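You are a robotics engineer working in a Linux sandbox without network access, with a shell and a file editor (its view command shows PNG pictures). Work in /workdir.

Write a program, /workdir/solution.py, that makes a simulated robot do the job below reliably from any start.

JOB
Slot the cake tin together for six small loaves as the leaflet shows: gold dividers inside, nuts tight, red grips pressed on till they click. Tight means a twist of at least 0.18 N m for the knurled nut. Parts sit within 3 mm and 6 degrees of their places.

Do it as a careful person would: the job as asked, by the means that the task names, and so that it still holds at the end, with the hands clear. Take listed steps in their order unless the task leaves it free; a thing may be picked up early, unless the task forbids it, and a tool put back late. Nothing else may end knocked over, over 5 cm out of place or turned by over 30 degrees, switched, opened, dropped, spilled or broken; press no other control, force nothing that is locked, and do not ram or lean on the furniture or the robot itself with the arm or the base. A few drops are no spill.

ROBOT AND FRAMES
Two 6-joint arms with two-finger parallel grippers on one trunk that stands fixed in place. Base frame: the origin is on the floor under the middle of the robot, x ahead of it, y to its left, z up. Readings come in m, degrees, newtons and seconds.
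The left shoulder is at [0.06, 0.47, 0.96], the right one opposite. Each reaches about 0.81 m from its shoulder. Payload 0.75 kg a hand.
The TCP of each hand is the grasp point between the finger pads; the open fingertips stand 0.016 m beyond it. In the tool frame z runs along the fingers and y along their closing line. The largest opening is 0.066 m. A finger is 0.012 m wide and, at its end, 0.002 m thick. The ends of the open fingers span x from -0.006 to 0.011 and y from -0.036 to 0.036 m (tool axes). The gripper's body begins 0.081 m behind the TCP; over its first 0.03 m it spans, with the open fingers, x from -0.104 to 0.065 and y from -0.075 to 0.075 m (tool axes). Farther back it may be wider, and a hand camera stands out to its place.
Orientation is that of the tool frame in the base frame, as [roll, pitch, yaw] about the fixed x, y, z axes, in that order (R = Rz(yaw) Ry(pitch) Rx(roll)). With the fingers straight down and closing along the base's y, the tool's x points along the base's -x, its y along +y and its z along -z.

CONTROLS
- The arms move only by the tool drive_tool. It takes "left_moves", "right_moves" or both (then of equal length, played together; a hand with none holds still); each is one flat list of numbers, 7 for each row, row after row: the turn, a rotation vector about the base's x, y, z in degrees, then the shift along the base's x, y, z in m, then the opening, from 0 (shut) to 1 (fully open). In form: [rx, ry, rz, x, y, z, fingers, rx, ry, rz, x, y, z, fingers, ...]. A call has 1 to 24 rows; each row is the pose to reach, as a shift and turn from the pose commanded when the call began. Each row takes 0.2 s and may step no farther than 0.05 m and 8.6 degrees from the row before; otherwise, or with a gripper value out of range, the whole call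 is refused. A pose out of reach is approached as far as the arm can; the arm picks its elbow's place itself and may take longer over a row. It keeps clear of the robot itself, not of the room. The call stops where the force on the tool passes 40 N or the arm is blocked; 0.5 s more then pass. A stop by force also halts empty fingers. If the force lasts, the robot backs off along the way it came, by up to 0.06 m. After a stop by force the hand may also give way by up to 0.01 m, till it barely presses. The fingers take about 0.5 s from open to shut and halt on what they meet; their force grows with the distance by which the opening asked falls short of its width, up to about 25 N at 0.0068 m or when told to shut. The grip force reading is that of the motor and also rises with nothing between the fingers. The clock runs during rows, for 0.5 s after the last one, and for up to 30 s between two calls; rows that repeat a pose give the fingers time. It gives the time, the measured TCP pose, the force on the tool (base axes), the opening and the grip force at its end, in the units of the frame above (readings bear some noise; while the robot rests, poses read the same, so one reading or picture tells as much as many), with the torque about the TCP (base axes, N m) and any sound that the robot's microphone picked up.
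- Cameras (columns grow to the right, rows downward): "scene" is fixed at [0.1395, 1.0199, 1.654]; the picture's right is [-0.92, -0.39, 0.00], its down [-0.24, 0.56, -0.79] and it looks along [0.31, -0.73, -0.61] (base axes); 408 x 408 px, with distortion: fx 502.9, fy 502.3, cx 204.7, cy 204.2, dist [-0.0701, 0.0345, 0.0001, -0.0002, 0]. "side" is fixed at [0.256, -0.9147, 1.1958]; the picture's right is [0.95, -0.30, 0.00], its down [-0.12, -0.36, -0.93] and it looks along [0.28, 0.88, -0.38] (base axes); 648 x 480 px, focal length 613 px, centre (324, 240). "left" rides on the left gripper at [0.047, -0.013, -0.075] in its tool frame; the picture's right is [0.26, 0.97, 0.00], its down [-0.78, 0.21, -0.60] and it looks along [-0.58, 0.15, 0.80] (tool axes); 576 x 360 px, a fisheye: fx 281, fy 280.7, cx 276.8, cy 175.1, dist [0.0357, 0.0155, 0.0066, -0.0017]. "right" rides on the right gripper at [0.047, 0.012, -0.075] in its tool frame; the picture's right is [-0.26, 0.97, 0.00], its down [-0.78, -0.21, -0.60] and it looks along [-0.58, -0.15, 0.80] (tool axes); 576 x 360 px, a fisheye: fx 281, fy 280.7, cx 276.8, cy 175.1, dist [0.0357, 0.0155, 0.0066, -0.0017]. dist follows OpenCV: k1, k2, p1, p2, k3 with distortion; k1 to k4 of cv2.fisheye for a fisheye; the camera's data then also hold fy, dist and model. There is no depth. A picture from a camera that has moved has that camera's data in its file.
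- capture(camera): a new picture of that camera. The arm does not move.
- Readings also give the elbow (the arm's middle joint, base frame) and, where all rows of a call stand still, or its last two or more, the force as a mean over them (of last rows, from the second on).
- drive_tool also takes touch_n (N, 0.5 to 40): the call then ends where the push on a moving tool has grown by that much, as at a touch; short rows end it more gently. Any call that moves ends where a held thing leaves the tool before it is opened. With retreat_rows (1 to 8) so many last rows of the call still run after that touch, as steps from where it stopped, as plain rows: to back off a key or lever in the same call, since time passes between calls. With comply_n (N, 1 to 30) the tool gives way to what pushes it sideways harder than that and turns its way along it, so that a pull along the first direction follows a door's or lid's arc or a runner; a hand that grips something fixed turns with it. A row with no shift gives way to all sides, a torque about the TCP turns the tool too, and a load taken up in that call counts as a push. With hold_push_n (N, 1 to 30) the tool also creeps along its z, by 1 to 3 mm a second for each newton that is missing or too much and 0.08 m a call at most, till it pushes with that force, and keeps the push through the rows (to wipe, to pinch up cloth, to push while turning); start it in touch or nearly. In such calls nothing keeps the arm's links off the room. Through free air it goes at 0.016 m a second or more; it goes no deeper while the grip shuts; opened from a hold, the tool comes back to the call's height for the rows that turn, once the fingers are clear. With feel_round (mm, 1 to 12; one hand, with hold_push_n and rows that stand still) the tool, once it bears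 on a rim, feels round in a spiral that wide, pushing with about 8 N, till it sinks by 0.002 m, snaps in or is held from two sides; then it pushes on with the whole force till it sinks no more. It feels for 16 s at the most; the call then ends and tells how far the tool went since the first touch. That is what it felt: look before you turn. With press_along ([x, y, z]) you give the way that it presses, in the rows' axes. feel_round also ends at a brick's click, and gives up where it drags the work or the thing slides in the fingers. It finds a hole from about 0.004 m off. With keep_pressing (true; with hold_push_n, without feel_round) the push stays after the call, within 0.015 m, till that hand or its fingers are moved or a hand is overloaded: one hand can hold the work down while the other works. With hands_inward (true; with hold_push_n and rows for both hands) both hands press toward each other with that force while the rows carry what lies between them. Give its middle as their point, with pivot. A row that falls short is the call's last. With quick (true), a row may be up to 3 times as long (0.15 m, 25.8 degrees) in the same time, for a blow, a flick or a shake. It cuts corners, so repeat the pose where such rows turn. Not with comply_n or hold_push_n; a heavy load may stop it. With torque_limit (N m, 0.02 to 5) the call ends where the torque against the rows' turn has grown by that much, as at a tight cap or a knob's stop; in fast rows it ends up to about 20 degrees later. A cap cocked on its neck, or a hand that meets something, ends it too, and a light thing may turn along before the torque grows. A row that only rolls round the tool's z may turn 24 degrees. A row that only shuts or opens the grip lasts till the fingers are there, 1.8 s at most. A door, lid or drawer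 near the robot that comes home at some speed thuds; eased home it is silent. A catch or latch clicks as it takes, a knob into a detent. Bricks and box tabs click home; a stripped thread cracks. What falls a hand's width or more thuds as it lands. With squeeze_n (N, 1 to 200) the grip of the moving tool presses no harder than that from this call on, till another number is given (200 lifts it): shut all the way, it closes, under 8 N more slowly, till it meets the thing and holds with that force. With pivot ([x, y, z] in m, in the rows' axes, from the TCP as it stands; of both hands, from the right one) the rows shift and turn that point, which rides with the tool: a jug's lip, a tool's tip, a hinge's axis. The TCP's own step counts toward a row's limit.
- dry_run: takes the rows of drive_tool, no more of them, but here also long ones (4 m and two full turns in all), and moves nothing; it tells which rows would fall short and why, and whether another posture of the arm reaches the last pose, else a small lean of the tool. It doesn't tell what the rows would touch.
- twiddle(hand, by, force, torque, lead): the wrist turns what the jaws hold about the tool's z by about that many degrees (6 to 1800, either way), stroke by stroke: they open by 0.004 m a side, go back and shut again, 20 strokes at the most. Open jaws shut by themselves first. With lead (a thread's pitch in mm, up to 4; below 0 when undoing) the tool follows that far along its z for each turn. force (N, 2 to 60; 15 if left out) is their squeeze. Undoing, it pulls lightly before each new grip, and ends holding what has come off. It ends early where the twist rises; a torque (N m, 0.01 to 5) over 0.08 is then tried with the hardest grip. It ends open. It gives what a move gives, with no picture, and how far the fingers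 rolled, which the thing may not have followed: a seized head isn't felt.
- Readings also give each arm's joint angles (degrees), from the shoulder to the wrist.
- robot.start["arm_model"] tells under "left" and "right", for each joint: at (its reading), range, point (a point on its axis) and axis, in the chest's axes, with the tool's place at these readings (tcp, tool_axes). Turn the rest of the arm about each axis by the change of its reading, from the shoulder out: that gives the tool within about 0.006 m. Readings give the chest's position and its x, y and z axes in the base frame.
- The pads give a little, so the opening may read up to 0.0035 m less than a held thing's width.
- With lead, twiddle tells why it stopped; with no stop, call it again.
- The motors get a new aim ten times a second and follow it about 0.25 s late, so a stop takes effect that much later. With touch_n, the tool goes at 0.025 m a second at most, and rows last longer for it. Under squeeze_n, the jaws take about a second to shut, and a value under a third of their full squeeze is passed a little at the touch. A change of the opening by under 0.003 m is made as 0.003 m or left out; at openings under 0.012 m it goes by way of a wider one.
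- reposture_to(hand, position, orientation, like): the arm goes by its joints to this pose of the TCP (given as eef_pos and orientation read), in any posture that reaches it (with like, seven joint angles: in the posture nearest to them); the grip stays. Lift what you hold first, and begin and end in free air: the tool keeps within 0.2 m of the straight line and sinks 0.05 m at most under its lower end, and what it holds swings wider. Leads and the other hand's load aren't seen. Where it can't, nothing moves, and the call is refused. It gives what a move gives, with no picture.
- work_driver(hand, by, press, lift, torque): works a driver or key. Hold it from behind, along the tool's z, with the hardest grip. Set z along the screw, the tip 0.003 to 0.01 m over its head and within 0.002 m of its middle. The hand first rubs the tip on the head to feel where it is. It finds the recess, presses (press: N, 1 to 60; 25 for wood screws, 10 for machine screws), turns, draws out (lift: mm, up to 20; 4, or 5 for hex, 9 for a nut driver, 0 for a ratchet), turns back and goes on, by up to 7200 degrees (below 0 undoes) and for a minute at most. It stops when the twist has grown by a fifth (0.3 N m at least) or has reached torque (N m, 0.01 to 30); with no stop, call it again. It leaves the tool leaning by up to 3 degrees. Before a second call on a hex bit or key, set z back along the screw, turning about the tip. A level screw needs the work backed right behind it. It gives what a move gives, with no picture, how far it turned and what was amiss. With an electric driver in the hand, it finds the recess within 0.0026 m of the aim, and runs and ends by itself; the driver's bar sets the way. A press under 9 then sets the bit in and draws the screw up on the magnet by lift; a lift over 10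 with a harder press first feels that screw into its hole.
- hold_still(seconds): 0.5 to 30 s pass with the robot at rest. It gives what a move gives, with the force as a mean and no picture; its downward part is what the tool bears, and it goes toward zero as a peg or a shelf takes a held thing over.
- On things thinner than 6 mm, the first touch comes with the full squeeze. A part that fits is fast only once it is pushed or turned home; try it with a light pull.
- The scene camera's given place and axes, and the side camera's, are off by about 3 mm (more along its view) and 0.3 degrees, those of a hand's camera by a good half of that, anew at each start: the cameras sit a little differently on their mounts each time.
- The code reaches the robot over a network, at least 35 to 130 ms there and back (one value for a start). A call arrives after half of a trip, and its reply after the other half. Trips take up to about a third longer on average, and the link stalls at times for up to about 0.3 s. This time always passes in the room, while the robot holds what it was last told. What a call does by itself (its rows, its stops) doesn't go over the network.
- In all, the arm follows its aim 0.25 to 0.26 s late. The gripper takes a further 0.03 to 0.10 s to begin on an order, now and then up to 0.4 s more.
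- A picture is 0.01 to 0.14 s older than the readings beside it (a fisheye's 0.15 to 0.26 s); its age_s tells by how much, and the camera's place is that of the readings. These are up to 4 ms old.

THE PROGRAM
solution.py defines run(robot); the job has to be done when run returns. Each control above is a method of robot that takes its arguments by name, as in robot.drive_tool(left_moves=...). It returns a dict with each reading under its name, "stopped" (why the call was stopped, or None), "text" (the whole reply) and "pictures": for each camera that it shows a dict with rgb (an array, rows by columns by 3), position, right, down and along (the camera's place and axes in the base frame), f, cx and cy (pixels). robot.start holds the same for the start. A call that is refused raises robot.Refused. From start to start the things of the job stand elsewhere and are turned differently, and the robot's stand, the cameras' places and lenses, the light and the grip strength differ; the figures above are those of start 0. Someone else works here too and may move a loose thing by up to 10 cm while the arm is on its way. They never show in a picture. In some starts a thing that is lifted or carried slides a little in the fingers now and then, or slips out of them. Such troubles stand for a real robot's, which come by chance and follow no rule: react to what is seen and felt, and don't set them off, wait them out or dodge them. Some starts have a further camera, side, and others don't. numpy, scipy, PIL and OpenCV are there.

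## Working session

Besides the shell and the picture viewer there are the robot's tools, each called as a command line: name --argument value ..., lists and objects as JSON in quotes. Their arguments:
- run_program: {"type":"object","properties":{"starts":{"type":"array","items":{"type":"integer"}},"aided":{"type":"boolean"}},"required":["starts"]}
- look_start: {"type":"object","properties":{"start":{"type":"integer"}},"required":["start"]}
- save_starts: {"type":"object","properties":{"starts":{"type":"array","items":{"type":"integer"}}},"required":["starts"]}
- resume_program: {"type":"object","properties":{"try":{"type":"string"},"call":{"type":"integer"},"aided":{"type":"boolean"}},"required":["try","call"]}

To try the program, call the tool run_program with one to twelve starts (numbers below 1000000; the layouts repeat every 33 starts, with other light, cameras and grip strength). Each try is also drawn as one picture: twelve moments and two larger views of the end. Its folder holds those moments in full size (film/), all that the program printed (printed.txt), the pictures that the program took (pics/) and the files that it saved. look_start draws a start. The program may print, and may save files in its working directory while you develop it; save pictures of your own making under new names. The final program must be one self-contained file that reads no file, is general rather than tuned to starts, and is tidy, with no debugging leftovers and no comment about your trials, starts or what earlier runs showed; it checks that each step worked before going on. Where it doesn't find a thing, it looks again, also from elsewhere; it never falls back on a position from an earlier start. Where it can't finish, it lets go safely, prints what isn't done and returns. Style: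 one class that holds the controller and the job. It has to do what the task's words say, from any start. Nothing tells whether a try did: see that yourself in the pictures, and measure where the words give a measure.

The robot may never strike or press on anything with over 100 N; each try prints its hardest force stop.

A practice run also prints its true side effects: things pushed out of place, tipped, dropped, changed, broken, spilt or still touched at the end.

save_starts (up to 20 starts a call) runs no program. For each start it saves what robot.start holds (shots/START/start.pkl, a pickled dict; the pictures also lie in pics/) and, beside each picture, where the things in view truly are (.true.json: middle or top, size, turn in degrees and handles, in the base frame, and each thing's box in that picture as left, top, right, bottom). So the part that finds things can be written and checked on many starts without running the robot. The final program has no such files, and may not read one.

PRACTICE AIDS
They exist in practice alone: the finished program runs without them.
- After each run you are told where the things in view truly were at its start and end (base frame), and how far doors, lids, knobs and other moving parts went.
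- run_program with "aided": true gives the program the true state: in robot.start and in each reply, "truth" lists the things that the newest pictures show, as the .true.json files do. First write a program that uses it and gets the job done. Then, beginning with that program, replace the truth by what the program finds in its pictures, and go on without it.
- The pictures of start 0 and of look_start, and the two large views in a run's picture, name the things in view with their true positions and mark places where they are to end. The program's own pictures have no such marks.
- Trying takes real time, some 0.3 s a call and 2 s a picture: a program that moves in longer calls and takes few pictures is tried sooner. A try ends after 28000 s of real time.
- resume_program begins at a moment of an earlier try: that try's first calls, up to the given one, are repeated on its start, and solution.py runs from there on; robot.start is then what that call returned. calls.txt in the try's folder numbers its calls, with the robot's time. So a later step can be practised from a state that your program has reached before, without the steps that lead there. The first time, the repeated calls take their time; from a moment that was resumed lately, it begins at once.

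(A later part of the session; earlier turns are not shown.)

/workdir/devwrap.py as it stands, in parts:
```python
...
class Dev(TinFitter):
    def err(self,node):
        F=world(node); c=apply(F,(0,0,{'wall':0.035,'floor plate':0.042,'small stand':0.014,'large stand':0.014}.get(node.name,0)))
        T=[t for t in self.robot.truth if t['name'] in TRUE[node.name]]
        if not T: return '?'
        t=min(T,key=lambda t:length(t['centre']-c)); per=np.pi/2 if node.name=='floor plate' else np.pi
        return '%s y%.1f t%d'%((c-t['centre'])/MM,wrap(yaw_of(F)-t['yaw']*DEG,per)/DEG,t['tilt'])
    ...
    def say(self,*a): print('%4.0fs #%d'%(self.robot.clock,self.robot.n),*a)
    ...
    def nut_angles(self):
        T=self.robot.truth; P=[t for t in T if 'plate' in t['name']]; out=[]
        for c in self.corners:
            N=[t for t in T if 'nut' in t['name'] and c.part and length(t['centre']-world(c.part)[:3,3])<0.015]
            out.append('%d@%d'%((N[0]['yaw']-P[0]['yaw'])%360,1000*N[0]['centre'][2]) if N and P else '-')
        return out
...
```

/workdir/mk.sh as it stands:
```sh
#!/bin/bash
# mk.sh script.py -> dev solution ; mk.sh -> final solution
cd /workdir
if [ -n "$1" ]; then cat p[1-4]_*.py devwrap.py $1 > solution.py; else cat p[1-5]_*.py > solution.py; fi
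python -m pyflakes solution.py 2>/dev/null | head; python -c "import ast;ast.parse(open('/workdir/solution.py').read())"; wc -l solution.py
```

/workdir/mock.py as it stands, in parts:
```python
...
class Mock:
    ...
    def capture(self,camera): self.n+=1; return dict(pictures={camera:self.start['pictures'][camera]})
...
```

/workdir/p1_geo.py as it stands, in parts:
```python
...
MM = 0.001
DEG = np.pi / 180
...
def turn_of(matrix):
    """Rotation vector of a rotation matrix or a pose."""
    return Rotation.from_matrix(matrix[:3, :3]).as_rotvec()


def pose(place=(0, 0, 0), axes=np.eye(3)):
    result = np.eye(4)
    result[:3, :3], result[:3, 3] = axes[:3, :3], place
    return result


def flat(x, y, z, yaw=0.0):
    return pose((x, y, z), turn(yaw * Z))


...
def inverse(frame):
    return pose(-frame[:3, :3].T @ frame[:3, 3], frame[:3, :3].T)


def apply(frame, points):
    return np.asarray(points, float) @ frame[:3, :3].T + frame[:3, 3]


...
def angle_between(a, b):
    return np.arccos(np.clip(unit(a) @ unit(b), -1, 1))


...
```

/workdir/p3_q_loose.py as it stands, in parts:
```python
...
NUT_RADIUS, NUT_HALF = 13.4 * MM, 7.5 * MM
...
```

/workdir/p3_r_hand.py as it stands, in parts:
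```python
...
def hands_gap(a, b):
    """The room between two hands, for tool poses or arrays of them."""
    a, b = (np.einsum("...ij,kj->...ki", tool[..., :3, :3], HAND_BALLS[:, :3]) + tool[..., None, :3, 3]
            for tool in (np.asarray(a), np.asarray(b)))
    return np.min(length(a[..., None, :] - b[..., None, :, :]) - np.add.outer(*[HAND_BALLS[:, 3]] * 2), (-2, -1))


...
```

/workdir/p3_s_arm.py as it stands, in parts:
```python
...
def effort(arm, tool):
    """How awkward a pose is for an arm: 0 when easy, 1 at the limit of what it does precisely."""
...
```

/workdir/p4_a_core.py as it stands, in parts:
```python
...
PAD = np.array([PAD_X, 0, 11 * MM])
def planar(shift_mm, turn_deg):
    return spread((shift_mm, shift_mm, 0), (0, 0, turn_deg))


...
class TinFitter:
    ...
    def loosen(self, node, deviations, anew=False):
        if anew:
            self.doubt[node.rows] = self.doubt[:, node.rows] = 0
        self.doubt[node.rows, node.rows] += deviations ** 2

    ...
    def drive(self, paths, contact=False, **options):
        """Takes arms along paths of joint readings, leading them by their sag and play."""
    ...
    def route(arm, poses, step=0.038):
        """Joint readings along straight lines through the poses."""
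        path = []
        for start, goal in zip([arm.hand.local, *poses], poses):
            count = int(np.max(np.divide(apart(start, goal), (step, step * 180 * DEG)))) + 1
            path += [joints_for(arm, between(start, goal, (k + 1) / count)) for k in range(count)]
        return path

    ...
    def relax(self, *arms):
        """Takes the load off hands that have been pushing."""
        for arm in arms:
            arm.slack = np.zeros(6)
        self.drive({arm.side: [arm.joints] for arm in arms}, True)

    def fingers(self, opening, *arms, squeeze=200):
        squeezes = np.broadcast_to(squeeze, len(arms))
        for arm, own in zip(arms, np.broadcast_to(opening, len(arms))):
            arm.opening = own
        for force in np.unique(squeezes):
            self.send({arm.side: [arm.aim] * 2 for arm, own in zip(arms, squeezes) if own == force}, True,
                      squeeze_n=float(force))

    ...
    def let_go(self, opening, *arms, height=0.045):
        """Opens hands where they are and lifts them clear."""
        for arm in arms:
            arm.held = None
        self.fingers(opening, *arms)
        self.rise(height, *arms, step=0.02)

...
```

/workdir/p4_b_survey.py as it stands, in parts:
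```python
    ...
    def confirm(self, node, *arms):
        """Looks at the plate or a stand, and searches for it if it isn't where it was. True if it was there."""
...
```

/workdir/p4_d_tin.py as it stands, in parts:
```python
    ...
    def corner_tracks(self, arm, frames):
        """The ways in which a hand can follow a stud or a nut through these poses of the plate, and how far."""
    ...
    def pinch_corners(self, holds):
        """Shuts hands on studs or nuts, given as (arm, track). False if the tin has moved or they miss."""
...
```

```bash
cd /workdir && cat p4_a_core.py
```

```text
# ----------------------------------------------------------------- the job

CLEAR_HEIGHT, CARRY_HEIGHT = 0.89, 0.935
WALL_OPENING, CLIP_OPENING = 0.022, 0.036
STAND_LEEWAY = 0.042
# Where to try a wall next, along and across itself, each time that it meets something on its way down.
FEELING = MM * np.array([(0, 0, 0), (0, 0, 0), (0, 1.5, 0), (0, -1.5, 0), (2, 0, 0), (-2, 0, 0)])
PAD = np.array([PAD_X, 0, 11 * MM])


def planar(shift_mm, turn_deg):
    return spread((shift_mm, shift_mm, 0), (0, 0, turn_deg))


def lean_of(wall):
    """The angle by which a wall is tipped about its foot."""
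    return np.arcsin(wall.local[2, 1])


class TinFitter:
    """Keeps track of the arms and the parts by sight, and puts the tin together."""

    def __init__(self, robot):
        self.robot, self.readings, self.clicks, self.leeway = robot, robot.start, 0, 1.9 * MM
        self.nodes, self.doubt = [], np.zeros((0, 0))
        self.left, self.right = self.arms = [self.make_arm(side) for side in ("left", "right")]
        self.cameras = [self.enrol(make_node(camera_pose(shot), name=name), spread((3, 3, 5), 0.3))
                        for name, shot in robot.start["pictures"].items() if name not in ("left", "right")]
        self.plate = self.enrol(make_node(np.eye(4), None, PLATE, "floor plate"), planar(0, 0))
        self.small = self.make_stand("small stand", SMALL_STAND, LONG_WALL, SMALL_ROWS)
        self.large = self.make_stand("large stand", LARGE_STAND, CROSS_WALL, LARGE_ROWS)
        self.walls = self.small.walls + self.large.walls
        self.bodies, self.loose, self.fallen, self.front, self.backdrop = [], [], [], None, np.zeros((0, 3))
        self.corners = [Record(name="nut", seat=pose((i * STUD_AT[0], j * STUD_AT[1], NUT_SEAT)), part=None, done=False)
                        for i, j in ((1, 1), (-1, 1), (-1, -1), (1, -1))]
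        self.sides = [Record(name="grip", seat=grip_seat(row), part=None, done=False) for row in LONG_ROWS[::2]]

    def make_arm(self, side):
        start = self.robot.start
        arm = arm_geometry(start, side)
        arm.read = pose(start[side + "_eef_pos"], rpy_axes(start[side + "_orientation"]))
        arm.joints, arm.gap = backward(arm, arm.read), start[side + "_finger_gap"]
        arm.aim, arm.slack, arm.bias = arm.joints - lag_model(arm, arm.joints)[0], np.zeros(6), np.zeros(6)
        arm.opening, arm.held, arm.unreached = OPEN, None, []
        arm.hand = self.enrol(make_node(arm.read), ARM_DOUBT)
        self.assume_errors(arm, np.zeros(len(ARM_DOUBT)))
        arm.pad = self.enrol(make_node(pose(PAD), arm.hand), spread(0, 0))
        shot = start["pictures"][side]
        arm.given = inverse(arm.read) @ camera_pose(shot)
        arm.mount = find_mount(shot, arm.gap, arm.given)
        return arm

    def make_stand(self, name, shape, wall_shape, rows):
        stand = self.enrol(make_node(np.eye(4), None, shape, name), planar(0, 0))
        stand.walls = [self.enrol(make_node(flat(0, y, BOARD_THICK), stand, wall_shape, "wall"),
                                  spread((1, 0.3, 0.2), (0.5, 0, 0.1))) for y in rows]
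        for wall in stand.walls:
            wall.stand, wall.home, wall.seat, wall.done = stand, wall.local, None, False
        return stand

    def other(self, arm):
        return self.right if arm is self.left else self.left

    # ---- what is believed, and how surely

    def enrol(self, node, deviations):
        """Gives a node its rows in the joint covariance of all that is estimated."""
        node.rows, node.link = len(self.doubt) + np.arange(len(deviations)), np.eye(6)
        self.doubt = block_diag(self.doubt, np.diag(deviations ** 2))
        self.nodes.append(node)
        return node

    def loosen(self, node, deviations, anew=False):
        if anew:
            self.doubt[node.rows] = self.doubt[:, node.rows] = 0
        self.doubt[node.rows, node.rows] += deviations ** 2

    def loosen_walls(self, deviation):
        """The walls in the tin may have slid along the pegs' rows, all together."""
        slide = np.zeros(len(self.doubt))
        for wall in self.walls:
            if wall.parent is self.plate:
                slide[wall.rows[:3]] = deviation * wall.local[0, :3]
        self.doubt += np.outer(slide, slide)

    def assume_errors(self, arm, errors, share=1.0):
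        """Starts afresh on an arm's errors, with a share of the doubt that there is about any such arm."""
        self.loosen(arm.hand, ARM_DOUBT, anew=True)
        self.doubt[np.ix_(arm.hand.rows, arm.hand.rows)] = share ** 2 * arm_doubt(arm)
        arm.errors, arm.hand.local = errors, true_pose(arm, arm.joints, errors)

    def weigh(self, views, bodies, draws=2500):
        """Fits the belief to some views, without changing it yet."""
        involved = bodies + [view.node for view in views]
        nodes = [node for node in self.nodes if any(hangs_on(other, node) for other in involved)]
        links = np.zeros((len(nodes), 6, len(self.doubt)))
        for arm in self.arms:
            arm.hand.link = error_link(arm, arm.joints, arm.errors)
        for link, node in zip(links, nodes):
            link[:, node.rows] = node.link
        links = np.vstack(links)
        sizes, ways = np.linalg.eigh(links @ self.doubt @ links.T)
        sizes, ways = np.sqrt(sizes[sizes > 1e-10]), ways[:, sizes > 1e-10]
        before = [node.local for node in nodes]
        result = fit(views, bodies, nodes, ways * sizes, without(self.bodies + self.loose, *bodies), draws)
        for node, local in zip(nodes, before):
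            node.local = local
        result.gain, result.bodies, result.views = self.doubt @ links.T @ (ways / sizes), bodies, views
        return result

    def believe(self, result):
        change = result.gain @ result.state
        self.doubt -= result.gain @ (np.eye(len(result.state)) - np.linalg.inv(result.information)) @ result.gain.T
        for node in without(self.nodes, self.left.hand, self.right.hand):
            node.local = node.local @ nudge(change[node.rows])
        for arm in self.arms:
            arm.errors = arm.errors + change[arm.hand.rows]
            arm.hand.local = true_pose(arm, arm.joints, arm.errors)

    @staticmethod
    def evidence(result, node):
        """How many edge points of a node's bodies a fit could see, and which share of them it found."""
        own = np.array([hangs_on(body, node) for body in result.bodies], bool)
        count = result.count[own].sum()
        return count, result.count[own] @ result.share[own] / (count + 1e-6)

    def place_hand(self, arm, read):
        """Takes a new reading. What the last look told beyond the arm's fixed errors fades on the way."""
        distance, angle = apart(read, arm.read)
        kept, rows = np.exp(-distance / 0.15 - angle / 0.7), arm.hand.rows[-6:]
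        self.doubt[rows] *= kept
        self.doubt[:, rows] *= kept
        self.doubt[rows, rows] += (1 - kept ** 2) * DRIFT ** 2
        arm.errors[-6:] *= kept
        arm.read, arm.joints = read, backward(arm, read)
        arm.hand.local = true_pose(arm, arm.joints, arm.errors)

    def obstacles(self, *unwanted):
        """Points on all that is known to stand on the table."""
        bodies = without(self.bodies + self.loose, *unwanted, *(arm.held for arm in self.arms))
        return np.vstack([apply(world(body), body.shape.points) for body in bodies] + [self.backdrop])

    # ---- looking

    def arm_boxes(self, *arms):
        return [solid for arm in arms for solid in arm_solids(arm, arm.joints, arm.gap, arm.hand.local)]

    def hand_view(self, arm):
        shot = self.robot.capture(camera=arm.side)["pictures"][arm.side]
        self.place_hand(arm, camera_pose(shot) @ inverse(arm.given))
        return make_view(shot, make_node(arm.mount, arm.hand), finger_mask(shot, arm.mount, arm.gap),
                         self.arm_boxes(self.other(arm)))

    def views(self, *arms, fixed=False):
        """New pictures from these hands, and from the fixed cameras if asked."""
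        time.sleep(0.25)
        views = [self.hand_view(arm) for arm in arms]
        for camera in self.cameras if fixed else []:
            shot = self.robot.capture(camera=camera.name)["pictures"][camera.name]
            views.append(make_view(shot, camera, None, self.arm_boxes(*self.arms)))
        return views

    def look(self, *arms):
        """Takes pictures and corrects the belief by all that shows where it is expected."""
        views = self.views(*arms)
        self.loosen_walls(0.2 * MM)
        for node in (self.plate, self.small, self.large):
            self.loosen(node, planar(0.4, 0.1))
        self.see_leans(views)
        whole = self.weigh(views, self.bodies)
        for node in (self.plate, self.small, self.large):
            count, share = self.evidence(whole, node)
            if count > 25 and share < 0.52:
                doubt = self.doubt.copy()
                self.loosen(node, planar(9, 2))
                pushed = self.weigh(views, self.bodies, 6000)
                if self.evidence(pushed, node)[1] > max(0.57, share + 0.17):
                    whole = pushed
                else:
                    self.doubt = doubt
        kept = [body for body, count, share in zip(self.bodies, whole.count, whole.share) if count < 8 or share > 0.25]
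        result = self.weigh(views, kept, 4000) if 0 < len(kept) < len(self.bodies) else whole
        if kept and result.total > 0.4 and result.count.sum() > 15:
            self.believe(result)
        return whole

    def calibrate(self, arm, view):
        """Searches widely for the errors of an arm that explain its picture best."""
        best, before, chance = None, (arm.errors, arm.hand.local, self.doubt.copy()), np.random.default_rng(0)
        for errors in [arm.errors, *chance.multivariate_normal(0 * ARM_DOUBT, arm_doubt(arm), 30)]:
            self.assume_errors(arm, errors, 0.45)
            result = self.weigh([view], self.bodies, 4000)
            share = result.total * result.count.sum() / (result.count.sum() + 10)
            if best is None or share > best.share:
                best = Record(share=share, errors=errors + (result.gain @ result.state)[arm.hand.rows])
            if share > 0.66:
                break
        if best.share > 0.62 or self.front is None:
            self.assume_errors(arm, best.errors)
        else:
            arm.errors, arm.hand.local, self.doubt = before

    # ---- moving

    def note(self, reply):
        self.readings = reply
        self.clicks += any(word in str(reply.get("heard")) for word in ("snap", "click"))
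        for arm in self.arms:
            self.place_hand(arm, pose(reply[arm.side + "_eef_pos"], rpy_axes(reply[arm.side + "_orientation"])))
            arm.gap = reply[arm.side + "_finger_gap"]
        return reply

    def send(self, aims, contact=False, **options):
        """Sends rows that take the arms' commanded joints through the aims, given for each side."""
        arms = [arm for arm in self.arms if arm.side in aims]
        for arm in arms:
            start, rows = forward(arm, arm.aim)[0], []
            for aim in aims[arm.side]:
                rows += self.row(arm, start, aim)
                arm.slack = np.clip(arm.slack + (aim - arm.aim) / lag_model(arm, aim)[1], -1, 1)
                arm.aim = aim
            options[arm.side + "_moves"] = rows
        try:
            reply = self.note(self.robot.drive_tool(**options))
        except self.robot.Refused:
            self.take_weight(arms)
            raise
        short = [arm for arm in arms if f"{arm.side} hand out of reach" in reply["text"]]
        for arm in filter(self.is_far_short, short):
            arm.unreached.append(true_pose(arm, arm.aim, arm.errors))
            reply["stopped"] = "out of reach"
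        if reply["stopped"] or short:
            self.take_weight(arms if reply["stopped"] else short)
        elif not contact:
            for arm in arms:
                self.learn_lag(arm)
        for arm in filter(self.has_lost, self.arms):
            raise RuntimeError(f"the {arm.held.name} has slipped out of the fingers")
        return reply

    def is_far_short(self, arm):
        return apart(*(forward(arm, aim)[0] for aim in (arm.aim, self.aim_for(arm, arm.joints, arm.slack))))[0] > 0.015

    @staticmethod
    def has_lost(arm):
        return arm.held is not None and arm.gap < arm.grasp / 2

    def take_weight(self, arms):
        """Commands arms to stay where they are. After a stop or a shortfall, their command isn't known exactly."""
        for arm in arms:
            arm.slack = np.zeros(6)
            arm.aim = self.aim_for(arm, arm.joints, arm.slack)
            tool = forward(arm, arm.aim)[0]
            angles = Rotation.from_matrix(tool[:3, :3]).as_euler("xyz", degrees=True)
            try:
                self.note(self.robot.reposture_to(hand=arm.side, position=tool[:3, 3].tolist(), orientation=angles.tolist(),
                                                  like=list(self.readings[arm.side + "_joint angles"])))
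            except self.robot.Refused:
                arm.aim = arm.joints

    @staticmethod
    def row(arm, start, aim):
        tool = forward(arm, aim)[0]
        return [float(value) for value in
                (*turn_of(tool @ inverse(start)) / DEG, *(tool[:3, 3] - start[:3, 3]), arm.opening / OPEN)]

    @staticmethod
    def aim_for(arm, joints, slack):
        """The command at which an arm comes to rest at these joint angles, having come from the side of its slack."""
        sag, play = lag_model(arm, joints)
        return joints - sag + slack * play + arm.bias

    def learn_lag(self, arm):
        """Corrects an arm's lead by what it has missed. More than sag and play can explain means a wrong idea of its command."""
        miss = self.aim_for(arm, arm.joints, arm.slack) - arm.aim
        arm.bias = arm.bias - miss * np.where(np.abs(miss) > 0.5 * DEG, 0.85, 0.6)
        if np.abs(arm.bias).max() > 2.3 * DEG:
            arm.bias = np.zeros(6)
            self.take_weight([arm])

    def drive(self, paths, contact=False, **options):
        """Takes arms along paths of joint readings, leading them by their sag and play."""
        arms = [arm for arm in self.arms if arm.side in paths]
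        count = max(len(path) for path in paths.values())
        aims, rows = {}, {arm.side: [] for arm in arms}
        for arm in arms:
            path, slack, aims[arm.side] = np.array([arm.joints, *paths[arm.side]]), arm.slack, [arm.aim]
            path = np.array([np.interp(np.linspace(0, len(path) - 1, count + 1), np.arange(len(path)), joint)
                             for joint in path.T]).T
            for last, joints in zip(path, path[1:]):
                slack = np.clip(slack + (joints - last) / (0.15 * DEG), -1, 1)
                aims[arm.side].append(self.aim_for(arm, joints, slack))
        for k in range(count):
            steps = [apart(*(forward(arm, aim)[0] for aim in aims[arm.side][k:k + 2])) for arm in arms]
            parts = int(np.max(np.divide(steps, (0.046, 8 * DEG)))) + 1
            for side, path in aims.items():
                rows[side] += list(np.linspace(path[k], path[k + 1], parts + 1)[1:])
        for first in range(0, max(1, len(rows[arms[0].side]) - 1), 23):
            reply = self.send({side: path[first:first + 24] for side, path in rows.items()}, contact, **options)
            if reply["stopped"]:
                if not contact:
                    raise RuntimeError(f"a move was stopped: {reply['stopped']}")
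                break
        return reply

    @staticmethod
    def route(arm, poses, step=0.038):
        """Joint readings along straight lines through the poses."""
        path = []
        for start, goal in zip([arm.hand.local, *poses], poses):
            count = int(np.max(np.divide(apart(start, goal), (step, step * 180 * DEG)))) + 1
            path += [joints_for(arm, between(start, goal, (k + 1) / count)) for k in range(count)]
        return path

    @staticmethod
    def air_route(arm, goal, height=CLEAR_HEIGHT):
        """Joint readings of a way that rises to a clear height, swings over by the joints and comes down."""
        start, goal = arm.hand.local, within_reach(arm, goal)
        distance, angle = apart(start, pose((*goal[:2, 3], start[2, 3]), goal))
        if distance < 0.015 and angle < 10 * DEG:
            return TinFitter.route(arm, [goal])
        up, over = (within_reach(arm, shifted(end, max(0, height - end[2, 3]) * Z)) for end in (start, goal))
        first, last = joints_for(arm, up), joints_for(arm, over)
        count = int(max(distance / 0.03, np.abs(last - first).max() / (6 * DEG))) + 1
        poses = [up] if up[2, 3] > start[2, 3] else []
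        for share in np.linspace(0, 1, count + 1)[1:]:
            tool = true_pose(arm, first + share * (last - first), arm.errors)
            poses.append(within_reach(arm, shifted(tool, (up[2, 3] + share * (over - up)[2, 3] - tool[2, 3]) * Z)))
        return TinFitter.route(arm, poses + [goal] if over[2, 3] > goal[2, 3] else poses, 0.022 if arm.held else 0.042)

    def fly(self, goals, height=CLEAR_HEIGHT):
        """Takes hands through the air to their goals, given as (arm, pose). Empty ones make way first where needed."""
        paths = {arm.side: self.air_route(arm, goal, height) for arm, goal in goals}
        tools = []
        for arm in self.arms:
            path = [arm.joints, *paths.get(arm.side, [])]
            tools.append([true_pose(arm, path[round(k)], arm.errors) for k in np.linspace(0, len(path) - 1, 16)])
        if hands_gap(*tools)[1:].min() < min(0.015, hands_gap(*tools)[0]):
            self.park(*(arm for arm in self.arms if arm.opening > 0 and (len(goals) > 1 or arm.side not in paths)))
            paths = {arm.side: self.air_route(arm, goal, height) for arm, goal in goals}
        self.drive(paths)

    def carry(self, arm, goal):
        """Takes a hand with a nut or a grip to its goal, no higher over the table than it has to be."""
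        points, held = self.obstacles(), apply(inverse(arm.hand.local) @ world(arm.held), arm.held.shape.points[::3])
        for height in np.arange(0.81, CARRY_HEIGHT, 0.015):
            tools = [true_pose(arm, joints, arm.errors) for joints in self.air_route(arm, goal, height)]
            if all(min(*room(tool, arm.gap, points, TABLE + 0.02), cdist(apply(tool, held), points).min()) > 0.016
                   for tool in tools if tool[2, 3] > height - MM):
                break
        self.fly([(arm, goal)], height)

    def go(self, goals, tolerance=None, step=0.038, rounds=6):
        """Moves hands straight to their goals, given as (arm, pose), and corrects them till within the tolerance."""
        for _ in range(rounds if tolerance else 1):
            self.drive({arm.side: self.route(arm, [goal], step) for arm, goal in goals})
            goals = [(arm, goal) for arm, goal in goals if tolerance and
                     np.any(np.array(apart(arm.hand.local, goal)) > (tolerance, 7 * tolerance))]
            if not goals:
                break

    def rise(self, height, *arms, step=0.038):
        self.go([(arm, within_reach(arm, shifted(arm.hand.local, height * Z))) for arm in arms], step=step)

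    def lower(self, arm, goal, stage=12 * MM):
        """Lowers a hand in short stages, so that what it meets gets a light push only. Returns the height left."""
        while True:
            above = arm.hand.local[2, 3] - goal[2, 3]
            drop = min(stage, above + 1.5 * MM)
            self.drive({arm.side: self.route(arm, [shifted(goal, (above - drop) * Z)], 5 * MM)}, contact=True)
            left = arm.hand.local[2, 3] - goal[2, 3]
            if left < MM or above - left < 0.3 * drop:
                return left
            if above - left > drop - 3 * MM:
                self.learn_lag(arm)

    def relax(self, *arms):
        """Takes the load off hands that have been pushing."""
        for arm in arms:
            arm.slack = np.zeros(6)
        self.drive({arm.side: [arm.joints] for arm in arms}, True)

    def fingers(self, opening, *arms, squeeze=200):
        squeezes = np.broadcast_to(squeeze, len(arms))
        for arm, own in zip(arms, np.broadcast_to(opening, len(arms))):
            arm.opening = own
        for force in np.unique(squeezes):
            self.send({arm.side: [arm.aim] * 2 for arm, own in zip(arms, squeezes) if own == force}, True,
                      squeeze_n=float(force))

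    def close_on(self, goals, width, squeeze=200):
        """Brings open hands down to their goals and shuts them. True if each has met a thing of that width."""
        arms = [arm for arm, _ in goals]
        self.go([(arm, within_reach(arm, shifted(goal, 0.024 * Z))) for arm, goal in goals], 1.5 * MM)
        if any(self.lower(arm, goal) > 3.5 * MM for arm, goal in goals):
            return False
        self.go(goals, 1.2 * MM, rounds=2)
        self.fingers(0, *arms, squeeze=squeeze)
        return all(max(0.4 * size, size - 4.5 * MM) < arm.gap < size + 2.5 * MM
                   for arm, size in zip(arms, np.broadcast_to(width, len(arms))))

    def let_go(self, opening, *arms, height=0.045):
        """Opens hands where they are and lifts them clear."""
        for arm in arms:
            arm.held = None
        self.fingers(opening, *arms)
        self.rise(height, *arms, step=0.02)

    def hold(self, arm, part, frame):
        """Notes that a hand holds a part, which has this pose in the tool's frame."""
        arm.held, arm.grasp, arm.pad.local = part, arm.gap, pose(PAD)
        part.parent, part.local = arm.pad, inverse(arm.pad.local) @ frame
        self.loosen(arm.pad, spread((1, 0.25, 1), (0.3, 1, 0.3)), anew=True)

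    def park_pose(self, arm):
        return pose(arm.shoulder + (0.24, 0, 0.08), hand_axes(0))

    def park(self, *arms):
        paths = {arm.side: self.air_route(arm, self.park_pose(arm), 0.95) for arm in arms
                 if apart(arm.hand.local, self.park_pose(arm))[0] > 0.03}
        if paths:
            self.drive(paths)

    def viewpoint(self, arm, target, distance, heading=None, steep=70, avoid=None):
        """An easy pose from which a hand's camera sees the target, clear of the other hand's poses in `avoid`."""
        heading = bearing(arm, target) if heading is None else heading
        choices = []
        for swing, down, farther in product(range(-45, 46, 15), range(30, 76, 10), (1, 1.25, 1.5)):
            axes = hand_axes(heading + swing * DEG, (70 - down) * DEG)
            eye = target - distance * farther * hand_axes(heading + swing * DEG, (90 - down) * DEG)[:, 2]
            tool = pose(eye - axes @ arm.mount[:3, 3], axes)
            if tool[2, 3] > CLEAR_HEIGHT:
                choices.append((max(effort(arm, tool), 0.6) ** 2 + abs(swing) / 60 + abs(down - steep) / 40 + farther, tool))
        points = self.obstacles()
        for _, tool in sorted(choices, key=lambda choice: choice[0]):
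            tool = within_reach(arm, tool)
            if min(room(tool, OPEN, points, TABLE)) > 0.03 and (avoid is None or hands_gap(tool, avoid).min() > 0.025):
                return tool
        raise RuntimeError("no place to look from")
```

```bash
cd /workdir && ls runs | tail -50 | tr '\n' ' '; ls runs/065_start54 | grep -v ck_ ; for d in runs/065_*; do echo == $d; grep -E " nut True| turned|twist 0\.[23]" $d/log.txt | sed -E 's/.*(twist [0-9.]+).*/\1/; s/^ *([0-9]+s).* (turned|nut True).*(\[('"'"'[^]]*)\]).*/\1 \2 \3/' | grep -v "'-', '-', '-', '-'" | tr '\n' ';' | sed "s/'//g; s/@821//g"; echo; done
```

```text
051_start55 051_start58 051_start64 052_start43 053_start47 054_start47 055_start47 056_start47 057_start37 058_start47 059_start47 060_start37 061_start72 061_start73 062_start43 062_start47 062_start49 062_start55 062_start58 062_start64 062_start77 062_start81 062_start84 062_start86 063_start86 064_start43 065_start54 065_start56 065_start57 065_start59 065_start60 065_start63 065_start65 065_start69 065_start79 065_start85 065_start94 065_start95 066_start60 067_start57 068_start69 069_start57 070_start57 071_start79 072_start79 073_start95 074_start57 075_start95 076_start79 077_start54 calls.txt
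film.png
log.txt
printed.txt
solution.py
== runs/065_start54
twist 0.26;762s nut True [-, -, -, 236];807s turned [-, -, -, 236];twist 0.26;969s nut True [-, 312, -, 239];1012s turned [-, 312, -, 239];twist 0.27;1181s nut True [38, 312, -, 239];1232s turned [37, 312, -, 243];twist 0.33;1481s nut True [37, 312, 351, 244];1616s turned [38, 313, 352, 244];
== runs/065_start56
twist 0.32;700s nut True [-, -, -, 147];740s turned [-, -, -, 147];twist 0.29;908s nut True [222, -, -, 147];945s turned [223, -, -, 147];twist 0.25;1110s nut True [222, 25, -, 145];1153s turned [223, 26, -, 142];twist 0.29;1350s nut True [223, 25, 189, 142];1470s turned [223, 25, 188, 142];
== runs/065_start57
twist 0.28;742s nut True [-, -, -, 150];785s turned [-, -, -, 149];twist 0.25;980s nut True [70, -, -, 149];1025s turned [70, -, -, 149];twist 0.31;1206s nut True [70, 66, -, 148];twist 0.24;1409s nut True [71, 66, 49, 146];
== runs/065_start59
twist 0.27;685s nut True [-, -, -, 31];732s turned [-, -, -, 31];twist 0.27;922s nut True [158, -, -, 31];twist 0.24;1118s nut True [157, 333, -, 30];twist 0.29;1314s nut True [157, 333, 93, 31];
== runs/065_start60
twist 0.28;819s nut True [-, -, -, 248];860s turned [-, -, -, 248];twist 0.26;1020s nut True [76, -, -, 248];1066s turned [72, -, -, 248];twist 0.26;1265s nut True [72, 284, -, 248];1306s turned [73, 285, -, 249];twist 0.30;1524s nut True [76, 285, 267, 249];1637s turned [75, 284, 265, 248];
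== runs/065_start63
twist 0.30;639s nut True [355, -, -, -];twist 0.27;824s nut True [355, -, -, 303];881s turned [356, -, -, 303];twist 0.26;1069s nut True [355, -, 137, 303];1107s turned [355, -, 137, 304];twist 0.33;1294s nut True [354, 224, 136, 305];
== runs/065_start65
twist 0.24;742s nut True [-, -, -, 298];831s turned [-, -, -, 298];twist 0.29;998s nut True [359, -, -, 298];twist 0.24;1222s nut True [359, 230, -, 297];1271s turned [359, 230, -, 296];twist 0.26;1485s nut True [0, 230, 18, 295];
== runs/065_start69
twist 0.33;583s nut True [-, -, -, 29];627s turned [-, -, -, 29];twist 0.26;830s nut True [323, -, -, 29];twist 0.25;996s nut True [322, 59, -, 27];1048s turned [323, 58, -, 29];twist 0.33;1228s nut True [323, 58, 194, 28];
== runs/065_start79
twist 0.28;891s nut True [-, -, -, 344];923s turned [-, -, -, 344];twist 0.26;1117s nut True [345, -, -, 345];1148s turned [345, -, -, 345];twist 0.24;1332s nut True [345, 229, -, 343];1398s turned [345, 227, -, 343];twist 0.28;1640s nut True [346, 227, 257, 343];1725s turned [345, 226, 256, 340];
== runs/065_start85
twist 0.27;692s nut True [-, -, -, 230];729s turned [-, -, -, 230];twist 0.25;901s nut True [129, -, -, 230];937s turned [129, -, -, 229];twist 0.28;1131s nut True [130, 171, -, 231];1169s turned [129, 171, -, 232];twist 0.27;1394s nut True [130, 171, 28, 232];1544s turned [129, 170, 28, 231];
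== runs/065_start94
twist 0.26;784s nut True [-, -, -, 138];822s turned [-, -, -, 137];twist 0.31;998s nut True [279, -, -, 137];1034s turned [279, -, -, 137];twist 0.28;1217s nut True [279, 225, -, 137];1255s turned [279, 225, -, 137];twist 0.35;1444s nut True [283, 225, 299, 137];1615s turned [283, 225, 297, 137];
== runs/065_start95
twist 0.24;854s nut True [-, -, -, 99];890s turned [-, -, -, 99];
```

```bash
cd /workdir && cat p3_r_hand.py && sed -n 1,108p p1_geo.py | grep -E "^def |^    \"\"\"" && grep "== checkpoint" runs/065_start54/log.txt runs/065_start94/log.txt | tail -24
```

```text
# ---------------------------------------------------------------- the hand

OPEN, TIP, PAD_X = 0.066, 0.016, 3 * MM
# One finger, in tool axes with y counted outwards from its pad: three edges that show, and three convex lumps.
FINGER_EDGES = MM * np.array([[(8, 0.3, 16), (-2.3, 0.3, 16)], [(-2.3, 0.3, 16), (-26.9, 7.2, -52)],
                              [(8.1, 0.7, 16), (18.8, 22.1, -35)]])
FINGER_LUMPS = [MM * np.array([(x, y, z) for x, z, *across in lump for y in across]) for lump in (
    [(8, 16, 0, 1), (-2.3, 16, 0, 1), (-27, -52, 7, 22), (19, -35, 5, 22), (-27, -62, 7, 25)],
    [(19, -36, 5, 25), (25, -43, 6, 25), (27, -50, 6, 25), (25, -58, 7, 25), (-25, -62, 7, 25)],
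    [(19, -56, 7, 26), (19, -90, 9, 26), (-20, -56, 7, 26), (-20, -90, 9, 26)])]


BODY_LUMPS = [box_corners(*box) * MM for box in (((-104, -75, -125), (65, 75, -81)), ((30, -35, -110), (68, 35, -68)),
                                                 ((-50, -50, -230), (50, 50, -110)))]
FINGER_FACES, BODY_FACES = ([np.unique(ConvexHull(lump).equations.round(6), axis=0) for lump in lumps]
                            for lumps in (FINGER_LUMPS, BODY_LUMPS))


def hand_points(tool, gap):
    """The corners of a hand."""
    fingers = np.vstack(FINGER_LUMPS) + gap / 2 * Y
    return apply(tool, np.vstack([fingers, fingers * (1, -1, 1), *BODY_LUMPS]))


HAND_BALLS = MM * np.array([(0, 50, -98, 36), (0, -50, -98, 36), (-70, 0, -115, 52), (40, 0, -98, 46), (0, 0, -130, 55),
                            (0, 0, -195, 50), (0, 35, -50, 34), (0, -35, -50, 34), (0, 0, -5, 42)])


def hands_gap(a, b):
    """The room between two hands, for tool poses or arrays of them."""
    a, b = (np.einsum("...ij,kj->...ki", tool[..., :3, :3], HAND_BALLS[:, :3]) + tool[..., None, :3, 3]
            for tool in (np.asarray(a), np.asarray(b)))
    return np.min(length(a[..., None, :] - b[..., None, :, :]) - np.add.outer(*[HAND_BALLS[:, 3]] * 2), (-2, -1))


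def room(tool, gap, points, floor):
    """The least distance of a hand's fingers, and of its body, from these points and from the floor."""
    local = apply(inverse(tool), points)
    local = local[length(local + 0.08 * Z) < 0.2]
    folded = np.c_[local[:, 0], np.abs(local[:, 1]) - gap / 2, local[:, 2]]
    heights = hand_points(tool, gap)[:, 2] - floor
    count = 8 * len(BODY_LUMPS)
    return [min(low.min(), *((spots @ faces[:, :3].T + faces[:, 3]).max(1).min(initial=1) for faces in lumps))
            for spots, lumps, low in ((folded, FINGER_FACES, heights[:-count] + 0.01), (local, BODY_FACES, heights[-count:]))]


def pinch(point, axes, depth):
    """The tool pose with these axes whose pads are centred on a point and reach so far below it."""
    corners = np.array([(8 * MM, 0, TIP), (-2.3 * MM, 0, TIP)]) @ axes.T
    back = (-depth - (corners[:, 2].min() - corners[:, 2].mean())) / axes[2, 2]
    return pose(point + axes[:, 2] * back - corners.mean(0), axes)


def finger_shape(gap):
    return make_shape([line(*(edge + gap / 2 * Y) * (1, side, 1), np.zeros(3), spacing=2 * MM)
                       for edge in FINGER_EDGES for side in (-1, 1)])


def finger_mask(shot, mount, gap):
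    """The pixels of a hand camera that show the hand's own fingers or lie outside the lens."""
    rows, columns = shot["rgb"].shape[:2]
    grid = np.stack(np.meshgrid(np.arange(1, columns, 3), np.arange(1, rows, 3)), -1)
    sight = rays(shot, grid)
    covered = sight[:, 2] < np.cos(1.08)
    sight = sight @ mount[:3, :3].T
    for lump in FINGER_LUMPS:
        for side in (-1, 1):
            faces = ConvexHull((lump + gap / 2 * Y) * (1, side, 1) - mount[:3, 3]).equations
            closing = sight @ faces[:, :3].T
            times = -faces[:, 3] / np.where(np.abs(closing) < 1e-9, 1e-9, closing)
            enter = np.where(closing < 0, times, 0).max(1)
            covered |= enter < np.where(closing >= 0, times, 1).min(1)
    mask = cv2.resize(covered.reshape(grid.shape[:2]).astype(np.uint8), (columns, rows), interpolation=cv2.INTER_NEAREST)
    return cv2.dilate(mask, cv2.getStructuringElement(cv2.MORPH_ELLIPSE, (11, 11)))


def find_mount(shot, gap, given):
    """The camera's true place on the hand, from a picture of its own open fingers."""
    node = make_node(given)
    fingers = make_node(np.eye(4), shape=finger_shape(gap))
    result = fit([make_view(shot, node)], [fingers], [node], spread((1.6, 1.6, 3), 0.15), draws=1000)
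    return node.local if result.total > 0.3 else given
def turn(vector):
    """Rotation matrix of a rotation vector."""
def turn_of(matrix):
    """Rotation vector of a rotation matrix or a pose."""
def pose(place=(0, 0, 0), axes=np.eye(3)):
def flat(x, y, z, yaw=0.0):
def nudge(step):
    """Pose of a small step: three shifts, then three turns."""
def step_of(frame):
def inverse(frame):
def apply(frame, points):
def shifted(frame, shift):
def yaw_of(frame):
def facing(frame, heading):
    """The frame or its half turn about z, whichever has its x nearer to the heading."""
def wrap(angle, period=2 * np.pi):
def length(vector):
def unit(vector):
def angle_between(a, b):
def spread(shift_mm, turn_deg):
    """Standard deviations of a step, each given once or for the three axes."""
def circle(radius, count=12):
def box_corners(low, high):
def rpy_axes(angles):
def hand_axes(heading, lean=0.0, roll=0.0):
    """Fingers down, leaning towards the heading, then rolled about themselves."""
runs/065_start54/log.txt:== checkpoint 6 call 742 t=970
runs/065_start54/log.txt:== checkpoint 6 call 873 t=1183
runs/065_start54/log.txt:== checkpoint 6 call 1023 t=1416
runs/065_start54/log.txt:== checkpoint 6 call 1072 t=1483
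runs/065_start54/log.txt:== checkpoint 7 call 1072 t=1483
runs/065_start54/log.txt:== checkpoint 7 call 1135 t=1586
runs/065_start54/log.txt:== checkpoint 7 call 1242 t=1755
runs/065_start54/log.txt:== checkpoint 8 call 1242 t=1755
runs/065_start54/log.txt:== checkpoint 9 call 1249 t=1769
runs/065_start94/log.txt:== checkpoint 1 call 13 t=40
runs/065_start94/log.txt:== checkpoint 2 call 78 t=127
runs/065_start94/log.txt:== checkpoint 3 call 175 t=244
runs/065_start94/log.txt:== checkpoint 4 call 230 t=314
runs/065_start94/log.txt:== checkpoint 5 call 322 t=417
runs/065_start94/log.txt:== checkpoint 6 call 472 t=564
runs/065_start94/log.txt:== checkpoint 6 call 624 t=786
runs/065_start94/log.txt:== checkpoint 6 call 756 t=1000
runs/065_start94/log.txt:== checkpoint 6 call 895 t=1219
runs/065_start94/log.txt:== checkpoint 6 call 1032 t=1446
runs/065_start94/log.txt:== checkpoint 7 call 1032 t=1446
runs/065_start94/log.txt:== checkpoint 7 call 1110 t=1564
runs/065_start94/log.txt:== checkpoint 7 call 1214 t=1709
runs/065_start94/log.txt:== checkpoint 8 call 1214 t=1709
runs/065_start94/log.txt:== checkpoint 9 call 1221 t=1723
```

```bash
cd /workdir && cat > s9.py <<'EOF'
VERBOSE=True; KEEP=False; MOST=5
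def ang(j):
    j.robot.capture(camera='scene'); return j.nut_angles()
def twist(j,arm,deg,sq):
    pad = pose(apply(arm.hand.local, PAD))
    goal = pad @ flat(0, 0, 0, deg * DEG) @ inverse(pad) @ arm.hand.local
    b=arm.hand.local
    j.fingers(0, arm, squeeze=sq)
    m0=j.robot.reply[arm.side+'_wrist_torque'][2]
    r=j.drive({arm.side: j.route(arm, [goal], 0.012)}, True)
    j.say(arm.side,deg,'sq',sq,'turned %.1f'%(turn_of(arm.hand.local@inverse(b))[2]/DEG),'moved',(apply(arm.hand.local,PAD)-pad[:3,3])/MM,'Mz',m0,r[arm.side+'_wrist_torque'][2],'gap %.1f'%(arm.gap/MM),'eff %.2f'%effort(arm,goal),ang(j),j.err(j.plate))
def script(j,index):
    j.say(ang(j))
    for lean in (0,20,40):
        F=j.plate.local
        plans=[]
        for l,r in product(*(j.corner_tracks(a,[F,F]) for a in j.arms)):
            if hands_gap(l.tools[0],r.tools[0])>0.04 and r.width>NUT_RADIUS:
                plans.append((l.cost+r.cost+abs(angle_between(r.tools[0][:3,2],-Z)/DEG-lean)/5-2*(l.width>NUT_RADIUS),l,r))
        _,l,r=min(plans,key=lambda p:p[0])
        holds=list(zip(j.arms,(l,r)))
        j.say('leans',[round(angle_between(t.tools[0][:3,2],-Z)/DEG) for t in (l,r)],[t.width for t in (l,r)])
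        if not j.pinch_corners(holds): continue
        j.say(ang(j))
        for sq in (12,16,200):
            twist(j,j.right,14,200)
            twist(j,j.right,-7,sq)
            twist(j,j.right,-7,sq)
        twist(j,j.right,-10,200)
        if l.width>NUT_RADIUS:
            twist(j,j.left,10,8); twist(j,j.left,-10,16); twist(j,j.left,-10,16)
        j.relax(*j.arms)
        j.let_go([t.opening for _,t in holds],*j.arms,height=0.06)
        j.loosen(j.plate,planar(3,1.5)); j.confirm(j.plate,*j.arms); j.say(ang(j))
EOF
./mk.sh s9.py
```

```text
3001 solution.py
```

resume_program --try "065_start54" --call 873 --aided true

```text
start 54: the program crashed; ended at 1210 s after 0 calls; force stops 1, the hardest at 44 N; side effects: tin floor is still touched; tin end1 is still touched; picture: runs/078_start54/film.png
truly, at the start (base frame, m): tin floor plate middle [0.54, 0.022, 0.782], turned -89.0 degrees; side wall middle [0.565, 0.33, 0.783], turned -90.0 degrees; side wall middle [0.675, 0.33, 0.783], turned -90.0 degrees; middle divider middle [0.62, 0.33, 0.783], turned -90.0 degrees; end wall middle [0.54, -0.184, 0.783], turned -3.0 degrees; end wall middle [0.533, -0.303, 0.783], turned -3.0 degrees; cross divider middle [0.536, -0.244, 0.783], turned -3.0 degrees; cross divider middle [0.529, -0.363, 0.783], turned -3.0 degrees; knurled nut middle [0.475, 0.438, 0.755], turned 151.0 degrees; knurled nut middle [0.425, 0.375, 0.755], turned 105.0 degrees; knurled nut middle [0.405, 0.289, 0.755], turned 85.0 degrees; knurled nut middle [0.456, 0.223, 0.755], turned -38.0 degrees; tin grip middle [0.417, 0.455, 0.756], turned -46.0 degrees; tin grip middle [0.508, 0.284, 0.756], turned 5.0 degrees; small wall stand middle [0.545,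 0.33, 0.754], turned -90.0 degrees; large wall stand middle [0.535, -0.273, 0.754], turned -93.0 degrees
truly, at the end (base frame, m): tin floor plate middle [0.312, -0.106, 0.778], turned -67.0 degrees; side wall middle [0.233, -0.145, 0.754], turned -67.0 degrees; side wall middle [0.391, -0.069, 0.795], turned -67.0 degrees; middle divider middle [0.312, -0.107, 0.774], turned -67.0 degrees; end wall middle [0.348, -0.189, 0.783], turned 26.0 degrees; end wall middle [0.283, -0.017, 0.803], turned 26.0 degrees; cross divider middle [0.324, -0.134, 0.778], turned 26.0 degrees; cross divider middle [0.301, -0.079, 0.772], turned 26.0 degrees; knurled nut middle [0.518, 0.158, 0.747], turned -49.0 degrees; knurled nut middle [0.441, 0.185, 0.752], turned 96.0 degrees; knurled nut middle [0.369, 0.288, 0.755], turned 85.0 degrees; knurled nut middle [0.42, 0.222, 0.755], turned -38.0 degrees; tin grip middle [0.381, 0.454, 0.756], turned -46.0 degrees; tin grip middle [0.472, 0.283, 0.756], turned 5.0 degrees; small wall stand middle [0.509, 0.329, 0.754], turned -90.0 degrees; cake tin leaflet middle [0.832, -0.001, 0.873], turned -89.0 degrees
Traceback (most recent call last):
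  File "solution.py", line 2956, in run
    f=max(glob.glob('/workdir/runs/*/ck_%.2f.pkl'%robot.start['clock']),key=os.path.getmtime)
ValueError: max() iterable argument is empty
```

```bash
cd /workdir && for r in 069_start57 070_start57 073_start95 074_start57 075_start95 076_start79 077_start54; do echo == $r; head -3 runs/$r/log.txt | cut -c1-150; grep "== checkpoint" runs/$r/log.txt | tr '\n' ';'; echo; head -2 runs/$r/calls.txt | cut -c1-200; done; grep "== checkpoint" runs/065_start57/log.txt | tr '\n' ';'; diff <(cut -c1-60 runs/065_start54/calls.txt | head -873) <(cut -c1-60 runs/078_start54/calls.txt) | head -10
```

```text
== 069_start57
 774s #538     l [ 3.7  1.  10.7] g5.0 [-0.3  1.6 -1.2] r [ 4.2  1.3 13. ] g5.0 [ 2.3  1.3 -0.6] -44.0 0
 774s #538 rows {'left': 42, 'right': 42}
 776s #540     l [ 3.7  0.8 10.2] g5.3 [ 2.3 -9.9 -0.7] r [ 3.6  1.5 13.1] g5.0 [ 5.5  5.4 -0.1] -47.0 0

1 0.9 s reposture_to
2 1.7 s reposture_to
== 070_start57
1024s #670 turned [444.4 108.9] -92 off [15.2 -7.4] 24.2 [-0.4  3.5  0. ] y0.4 t0 ['70@821', '-', '-', '150@821']
   look 672 l 0.26 n105 strain 2.0 24 - - - - - - - - - - -
1030s #675  find_again small stand True [ 9.5 47. ] [-1.9  4.5  0. ] y0.4 t0
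== checkpoint 6 call 783 t=1204;== checkpoint 6 call 904 t=1382;== checkpoint 7 call 904 t=1382;== checkpoint 7 call 972 t=1476;== checkpoint 7 call 1036 t=1569;== checkpoint 8 call 1036 t=1569;== checkpoint 9 call 1059 t=1601;
1 0.9 s reposture_to
2 1.7 s reposture_to
== 073_start95
 401s #284 from bel [-1.   0.5 73.7] [-0.   0.1 -0. ] true [ 0.9 -1.  74.2] 0 F [-0.1 -2.5 -3. ] ['1.6,3.0/t6', '-0.1,2.8/t6', '0.3,2.0/t4'] bel ['1.4
 402s #285   . bel [-0.5  0.5 61. ] [-0.3  0.1  0.1] F [-1.1 -0.2  1.4]
 403s #286   . bel [ 0.4  1.1 49.8] [ 0.3 -0.1 -0.1] F [-0.3  2.6  0.8]

1 0.9 s reposture_to
2 1.7 s reposture_to
== 074_start57
 423s #268 from bel [ 0.5 -0.2 76. ] [-0.2 -0.   0. ] true [ 0.9 -0.4 77.2] 0 F [ 0.1 -3.3 -2.9] ['0.5,3.7/t6', '0.1,2.8/t6', '0.2,-3.0/t6'] bel ['0.6
 425s #269   . bel [-1.5 -0.4 65.9] [-0.1 -0.   0.1] F [ 0.6 -0.4  2.1]
 426s #270   . bel [-0.9  0.3 53.9] [-0.  -0.   0.2] F [ 0.1 -0.3  0.9]

1 0.9 s reposture_to
2 1.7 s reposture_to
== 075_start95
 400s #283 from bel [-0.5 -0.7 75.1] [-0.3  0.   0.1] true [ 0.9 -2.4 76.2] 0 F [ 0.3 -7.6 -2. ] ['1.6,3.0/t6', '0.0,0.0/t0', '0.4,2.0/t4'] bel ['1.3,
 401s #284   . bel [-0.5 -0.9 62.5] [-0.3  0.1  0.1] F [-0.   0.3  1.1]
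 403s #285   . bel [-0.3  0.7 50.2] [-0. -0. -0.] F [-0.6  0.1 -0.2]

1 0.9 s reposture_to
2 1.7 s reposture_to
== 076_start79
 445s #312 from bel [-1.6 -1.6 74.3] [-0.2  0.3 -0. ] true [-1.1 -3.8 75.2] 0 F [ 0.4 -2.  -1.5] ['-1.1,2.3/t6', '-0.6,-0.8/t0', '-2.2,-0.0/t0'] bel [
 447s #313   . bel [-0.4 -0.7 63.2] [ 0.  -0.2 -0.3] F [ 0.7 -0.5  1.9]
 448s #314   . bel [ 0.1  0.4 52.3] [ 0.1 -0.3 -0.2] F [-0.3 -0.9  2. ]

1 0.9 s reposture_to
2 1.7 s reposture_to
== 077_start54
 324s #244 from bel [-1.1  0.7 72.3] [ 0.1  0.  -0.2] true [ 0.9 -1.5 73.2] 0 F [ 1.3 -5.1 -1. ] ['0.7,3.0/t6', '0.0,0.0/t0', '-0.8,-0.2/t0'] bel ['0.
 326s #245   . bel [-0.4 -0.5 62.7] [-0.1  0.   0.1] F [-0.1 -0.9  0.7]
 327s #246   . bel [-0.5  0.2 52.1] [-0.1  0.   0.1] F [-0.4 -2.1  1. ]

1 0.9 s reposture_to
2 1.7 s reposture_to
== checkpoint 1 call 13 t=33;== checkpoint 2 call 110 t=230;== checkpoint 3 call 201 t=342;== checkpoint 4 call 236 t=390;== checkpoint 5 call 328 t=491;== checkpoint 6 call 412 t=586;== checkpoint 6 call 517 t=745;== checkpoint 6 call 648 t=982;== checkpoint 6 call 774 t=1210;== checkpoint 6 call 898 t=1413;== checkpoint 7 call 898 t=1413;== checkpoint 7 call 956 t=1541;== checkpoint 7 call 983 t=1600;== checkpoint 7 call 991 t=1608;== checkpoint 7 call 999 t=1616;== checkpoint 7 call 1007 t=1624;333,873c333,873
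< 333 410.5 s drive_tool
< 334 411.3 s reposture_to
< 335 412.1 s drive_tool
< 336 413.1 s drive_tool
< 337 413.9 s drive_tool
< 338 415.0 s drive_tool
< 339 416.4 s drive_tool
< 340 418.8 s drive_tool
< 341 419.1 s capture
```

resume_program --try "070_start57" --call 904 --aided true

```text
start 57: the program ran to its end; ended at 1566 s after 185 calls; force stops 0; side effects: none; picture: runs/079_start57/film.png
truly, at the start (base frame, m): tin floor plate middle [0.531, 0.099, 0.782], turned -86.0 degrees; side wall middle [0.565, 0.38, 0.783], turned -90.0 degrees; side wall middle [0.675, 0.38, 0.783], turned -90.0 degrees; middle divider middle [0.62, 0.38, 0.783], turned -90.0 degrees; end wall middle [0.529, -0.132, 0.783], turned 7.0 degrees; end wall middle [0.542, -0.252, 0.783], turned 7.0 degrees; cross divider middle [0.535, -0.192, 0.783], turned 7.0 degrees; cross divider middle [0.549, -0.311, 0.783], turned 7.0 degrees; knurled nut middle [0.504, 0.422, 0.755], turned 68.0 degrees; knurled nut middle [0.391, 0.41, 0.755], turned 119.0 degrees; knurled nut middle [0.425, 0.347, 0.755], turned -90.0 degrees; knurled nut middle [0.375, 0.278, 0.752], turned 52.0 degrees; tin grip middle [0.508, 0.489, 0.756], turned 51.0 degrees; tin grip middle [0.506, 0.322, 0.756], turned -109.0 degrees; small wall stand middle [0.545, 0.38, 0.754], turned -90.0 degrees; large wall stand middle [0.539, -0.222, 0.754], turned -83.0 degrees
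truly, at the end (base frame, m): tin floor plate middle [0.453, 0.102, 0.782], turned 110.0 degrees; side wall middle [0.537, 0.133, 0.779], turned 110.0 degrees; side wall middle [0.368, 0.071, 0.779], turned 110.0 degrees; middle divider middle [0.453, 0.102, 0.779], turned 110.0 degrees; end wall middle [0.421, 0.187, 0.779], turned -160.0 degrees; end wall middle [0.484, 0.017, 0.779], turned -160.0 degrees; cross divider middle [0.442, 0.13, 0.779], turned -160.0 degrees; cross divider middle [0.463, 0.074, 0.779], turned -159.0 degrees; knurled nut middle [0.326, 0.161, 0.821], turned 41.0 degrees; knurled nut middle [0.511, 0.229, 0.821], turned 179.0 degrees; knurled nut middle [0.579, 0.044, 0.821], turned -180.0 degrees; knurled nut middle [0.394, -0.024, 0.821], turned -98.0 degrees; tin grip middle [0.507, 0.539, 0.756], turned 44.0 degrees; tin grip middle [0.486, 0.374, 0.756], turned -116.0 degrees; small wall stand middle [0.532, 0.428, 0.754], turned -97.0 degrees; cake tin leaflet middle [0.852, 0.12, 0.873], turned -98.0 degrees
```

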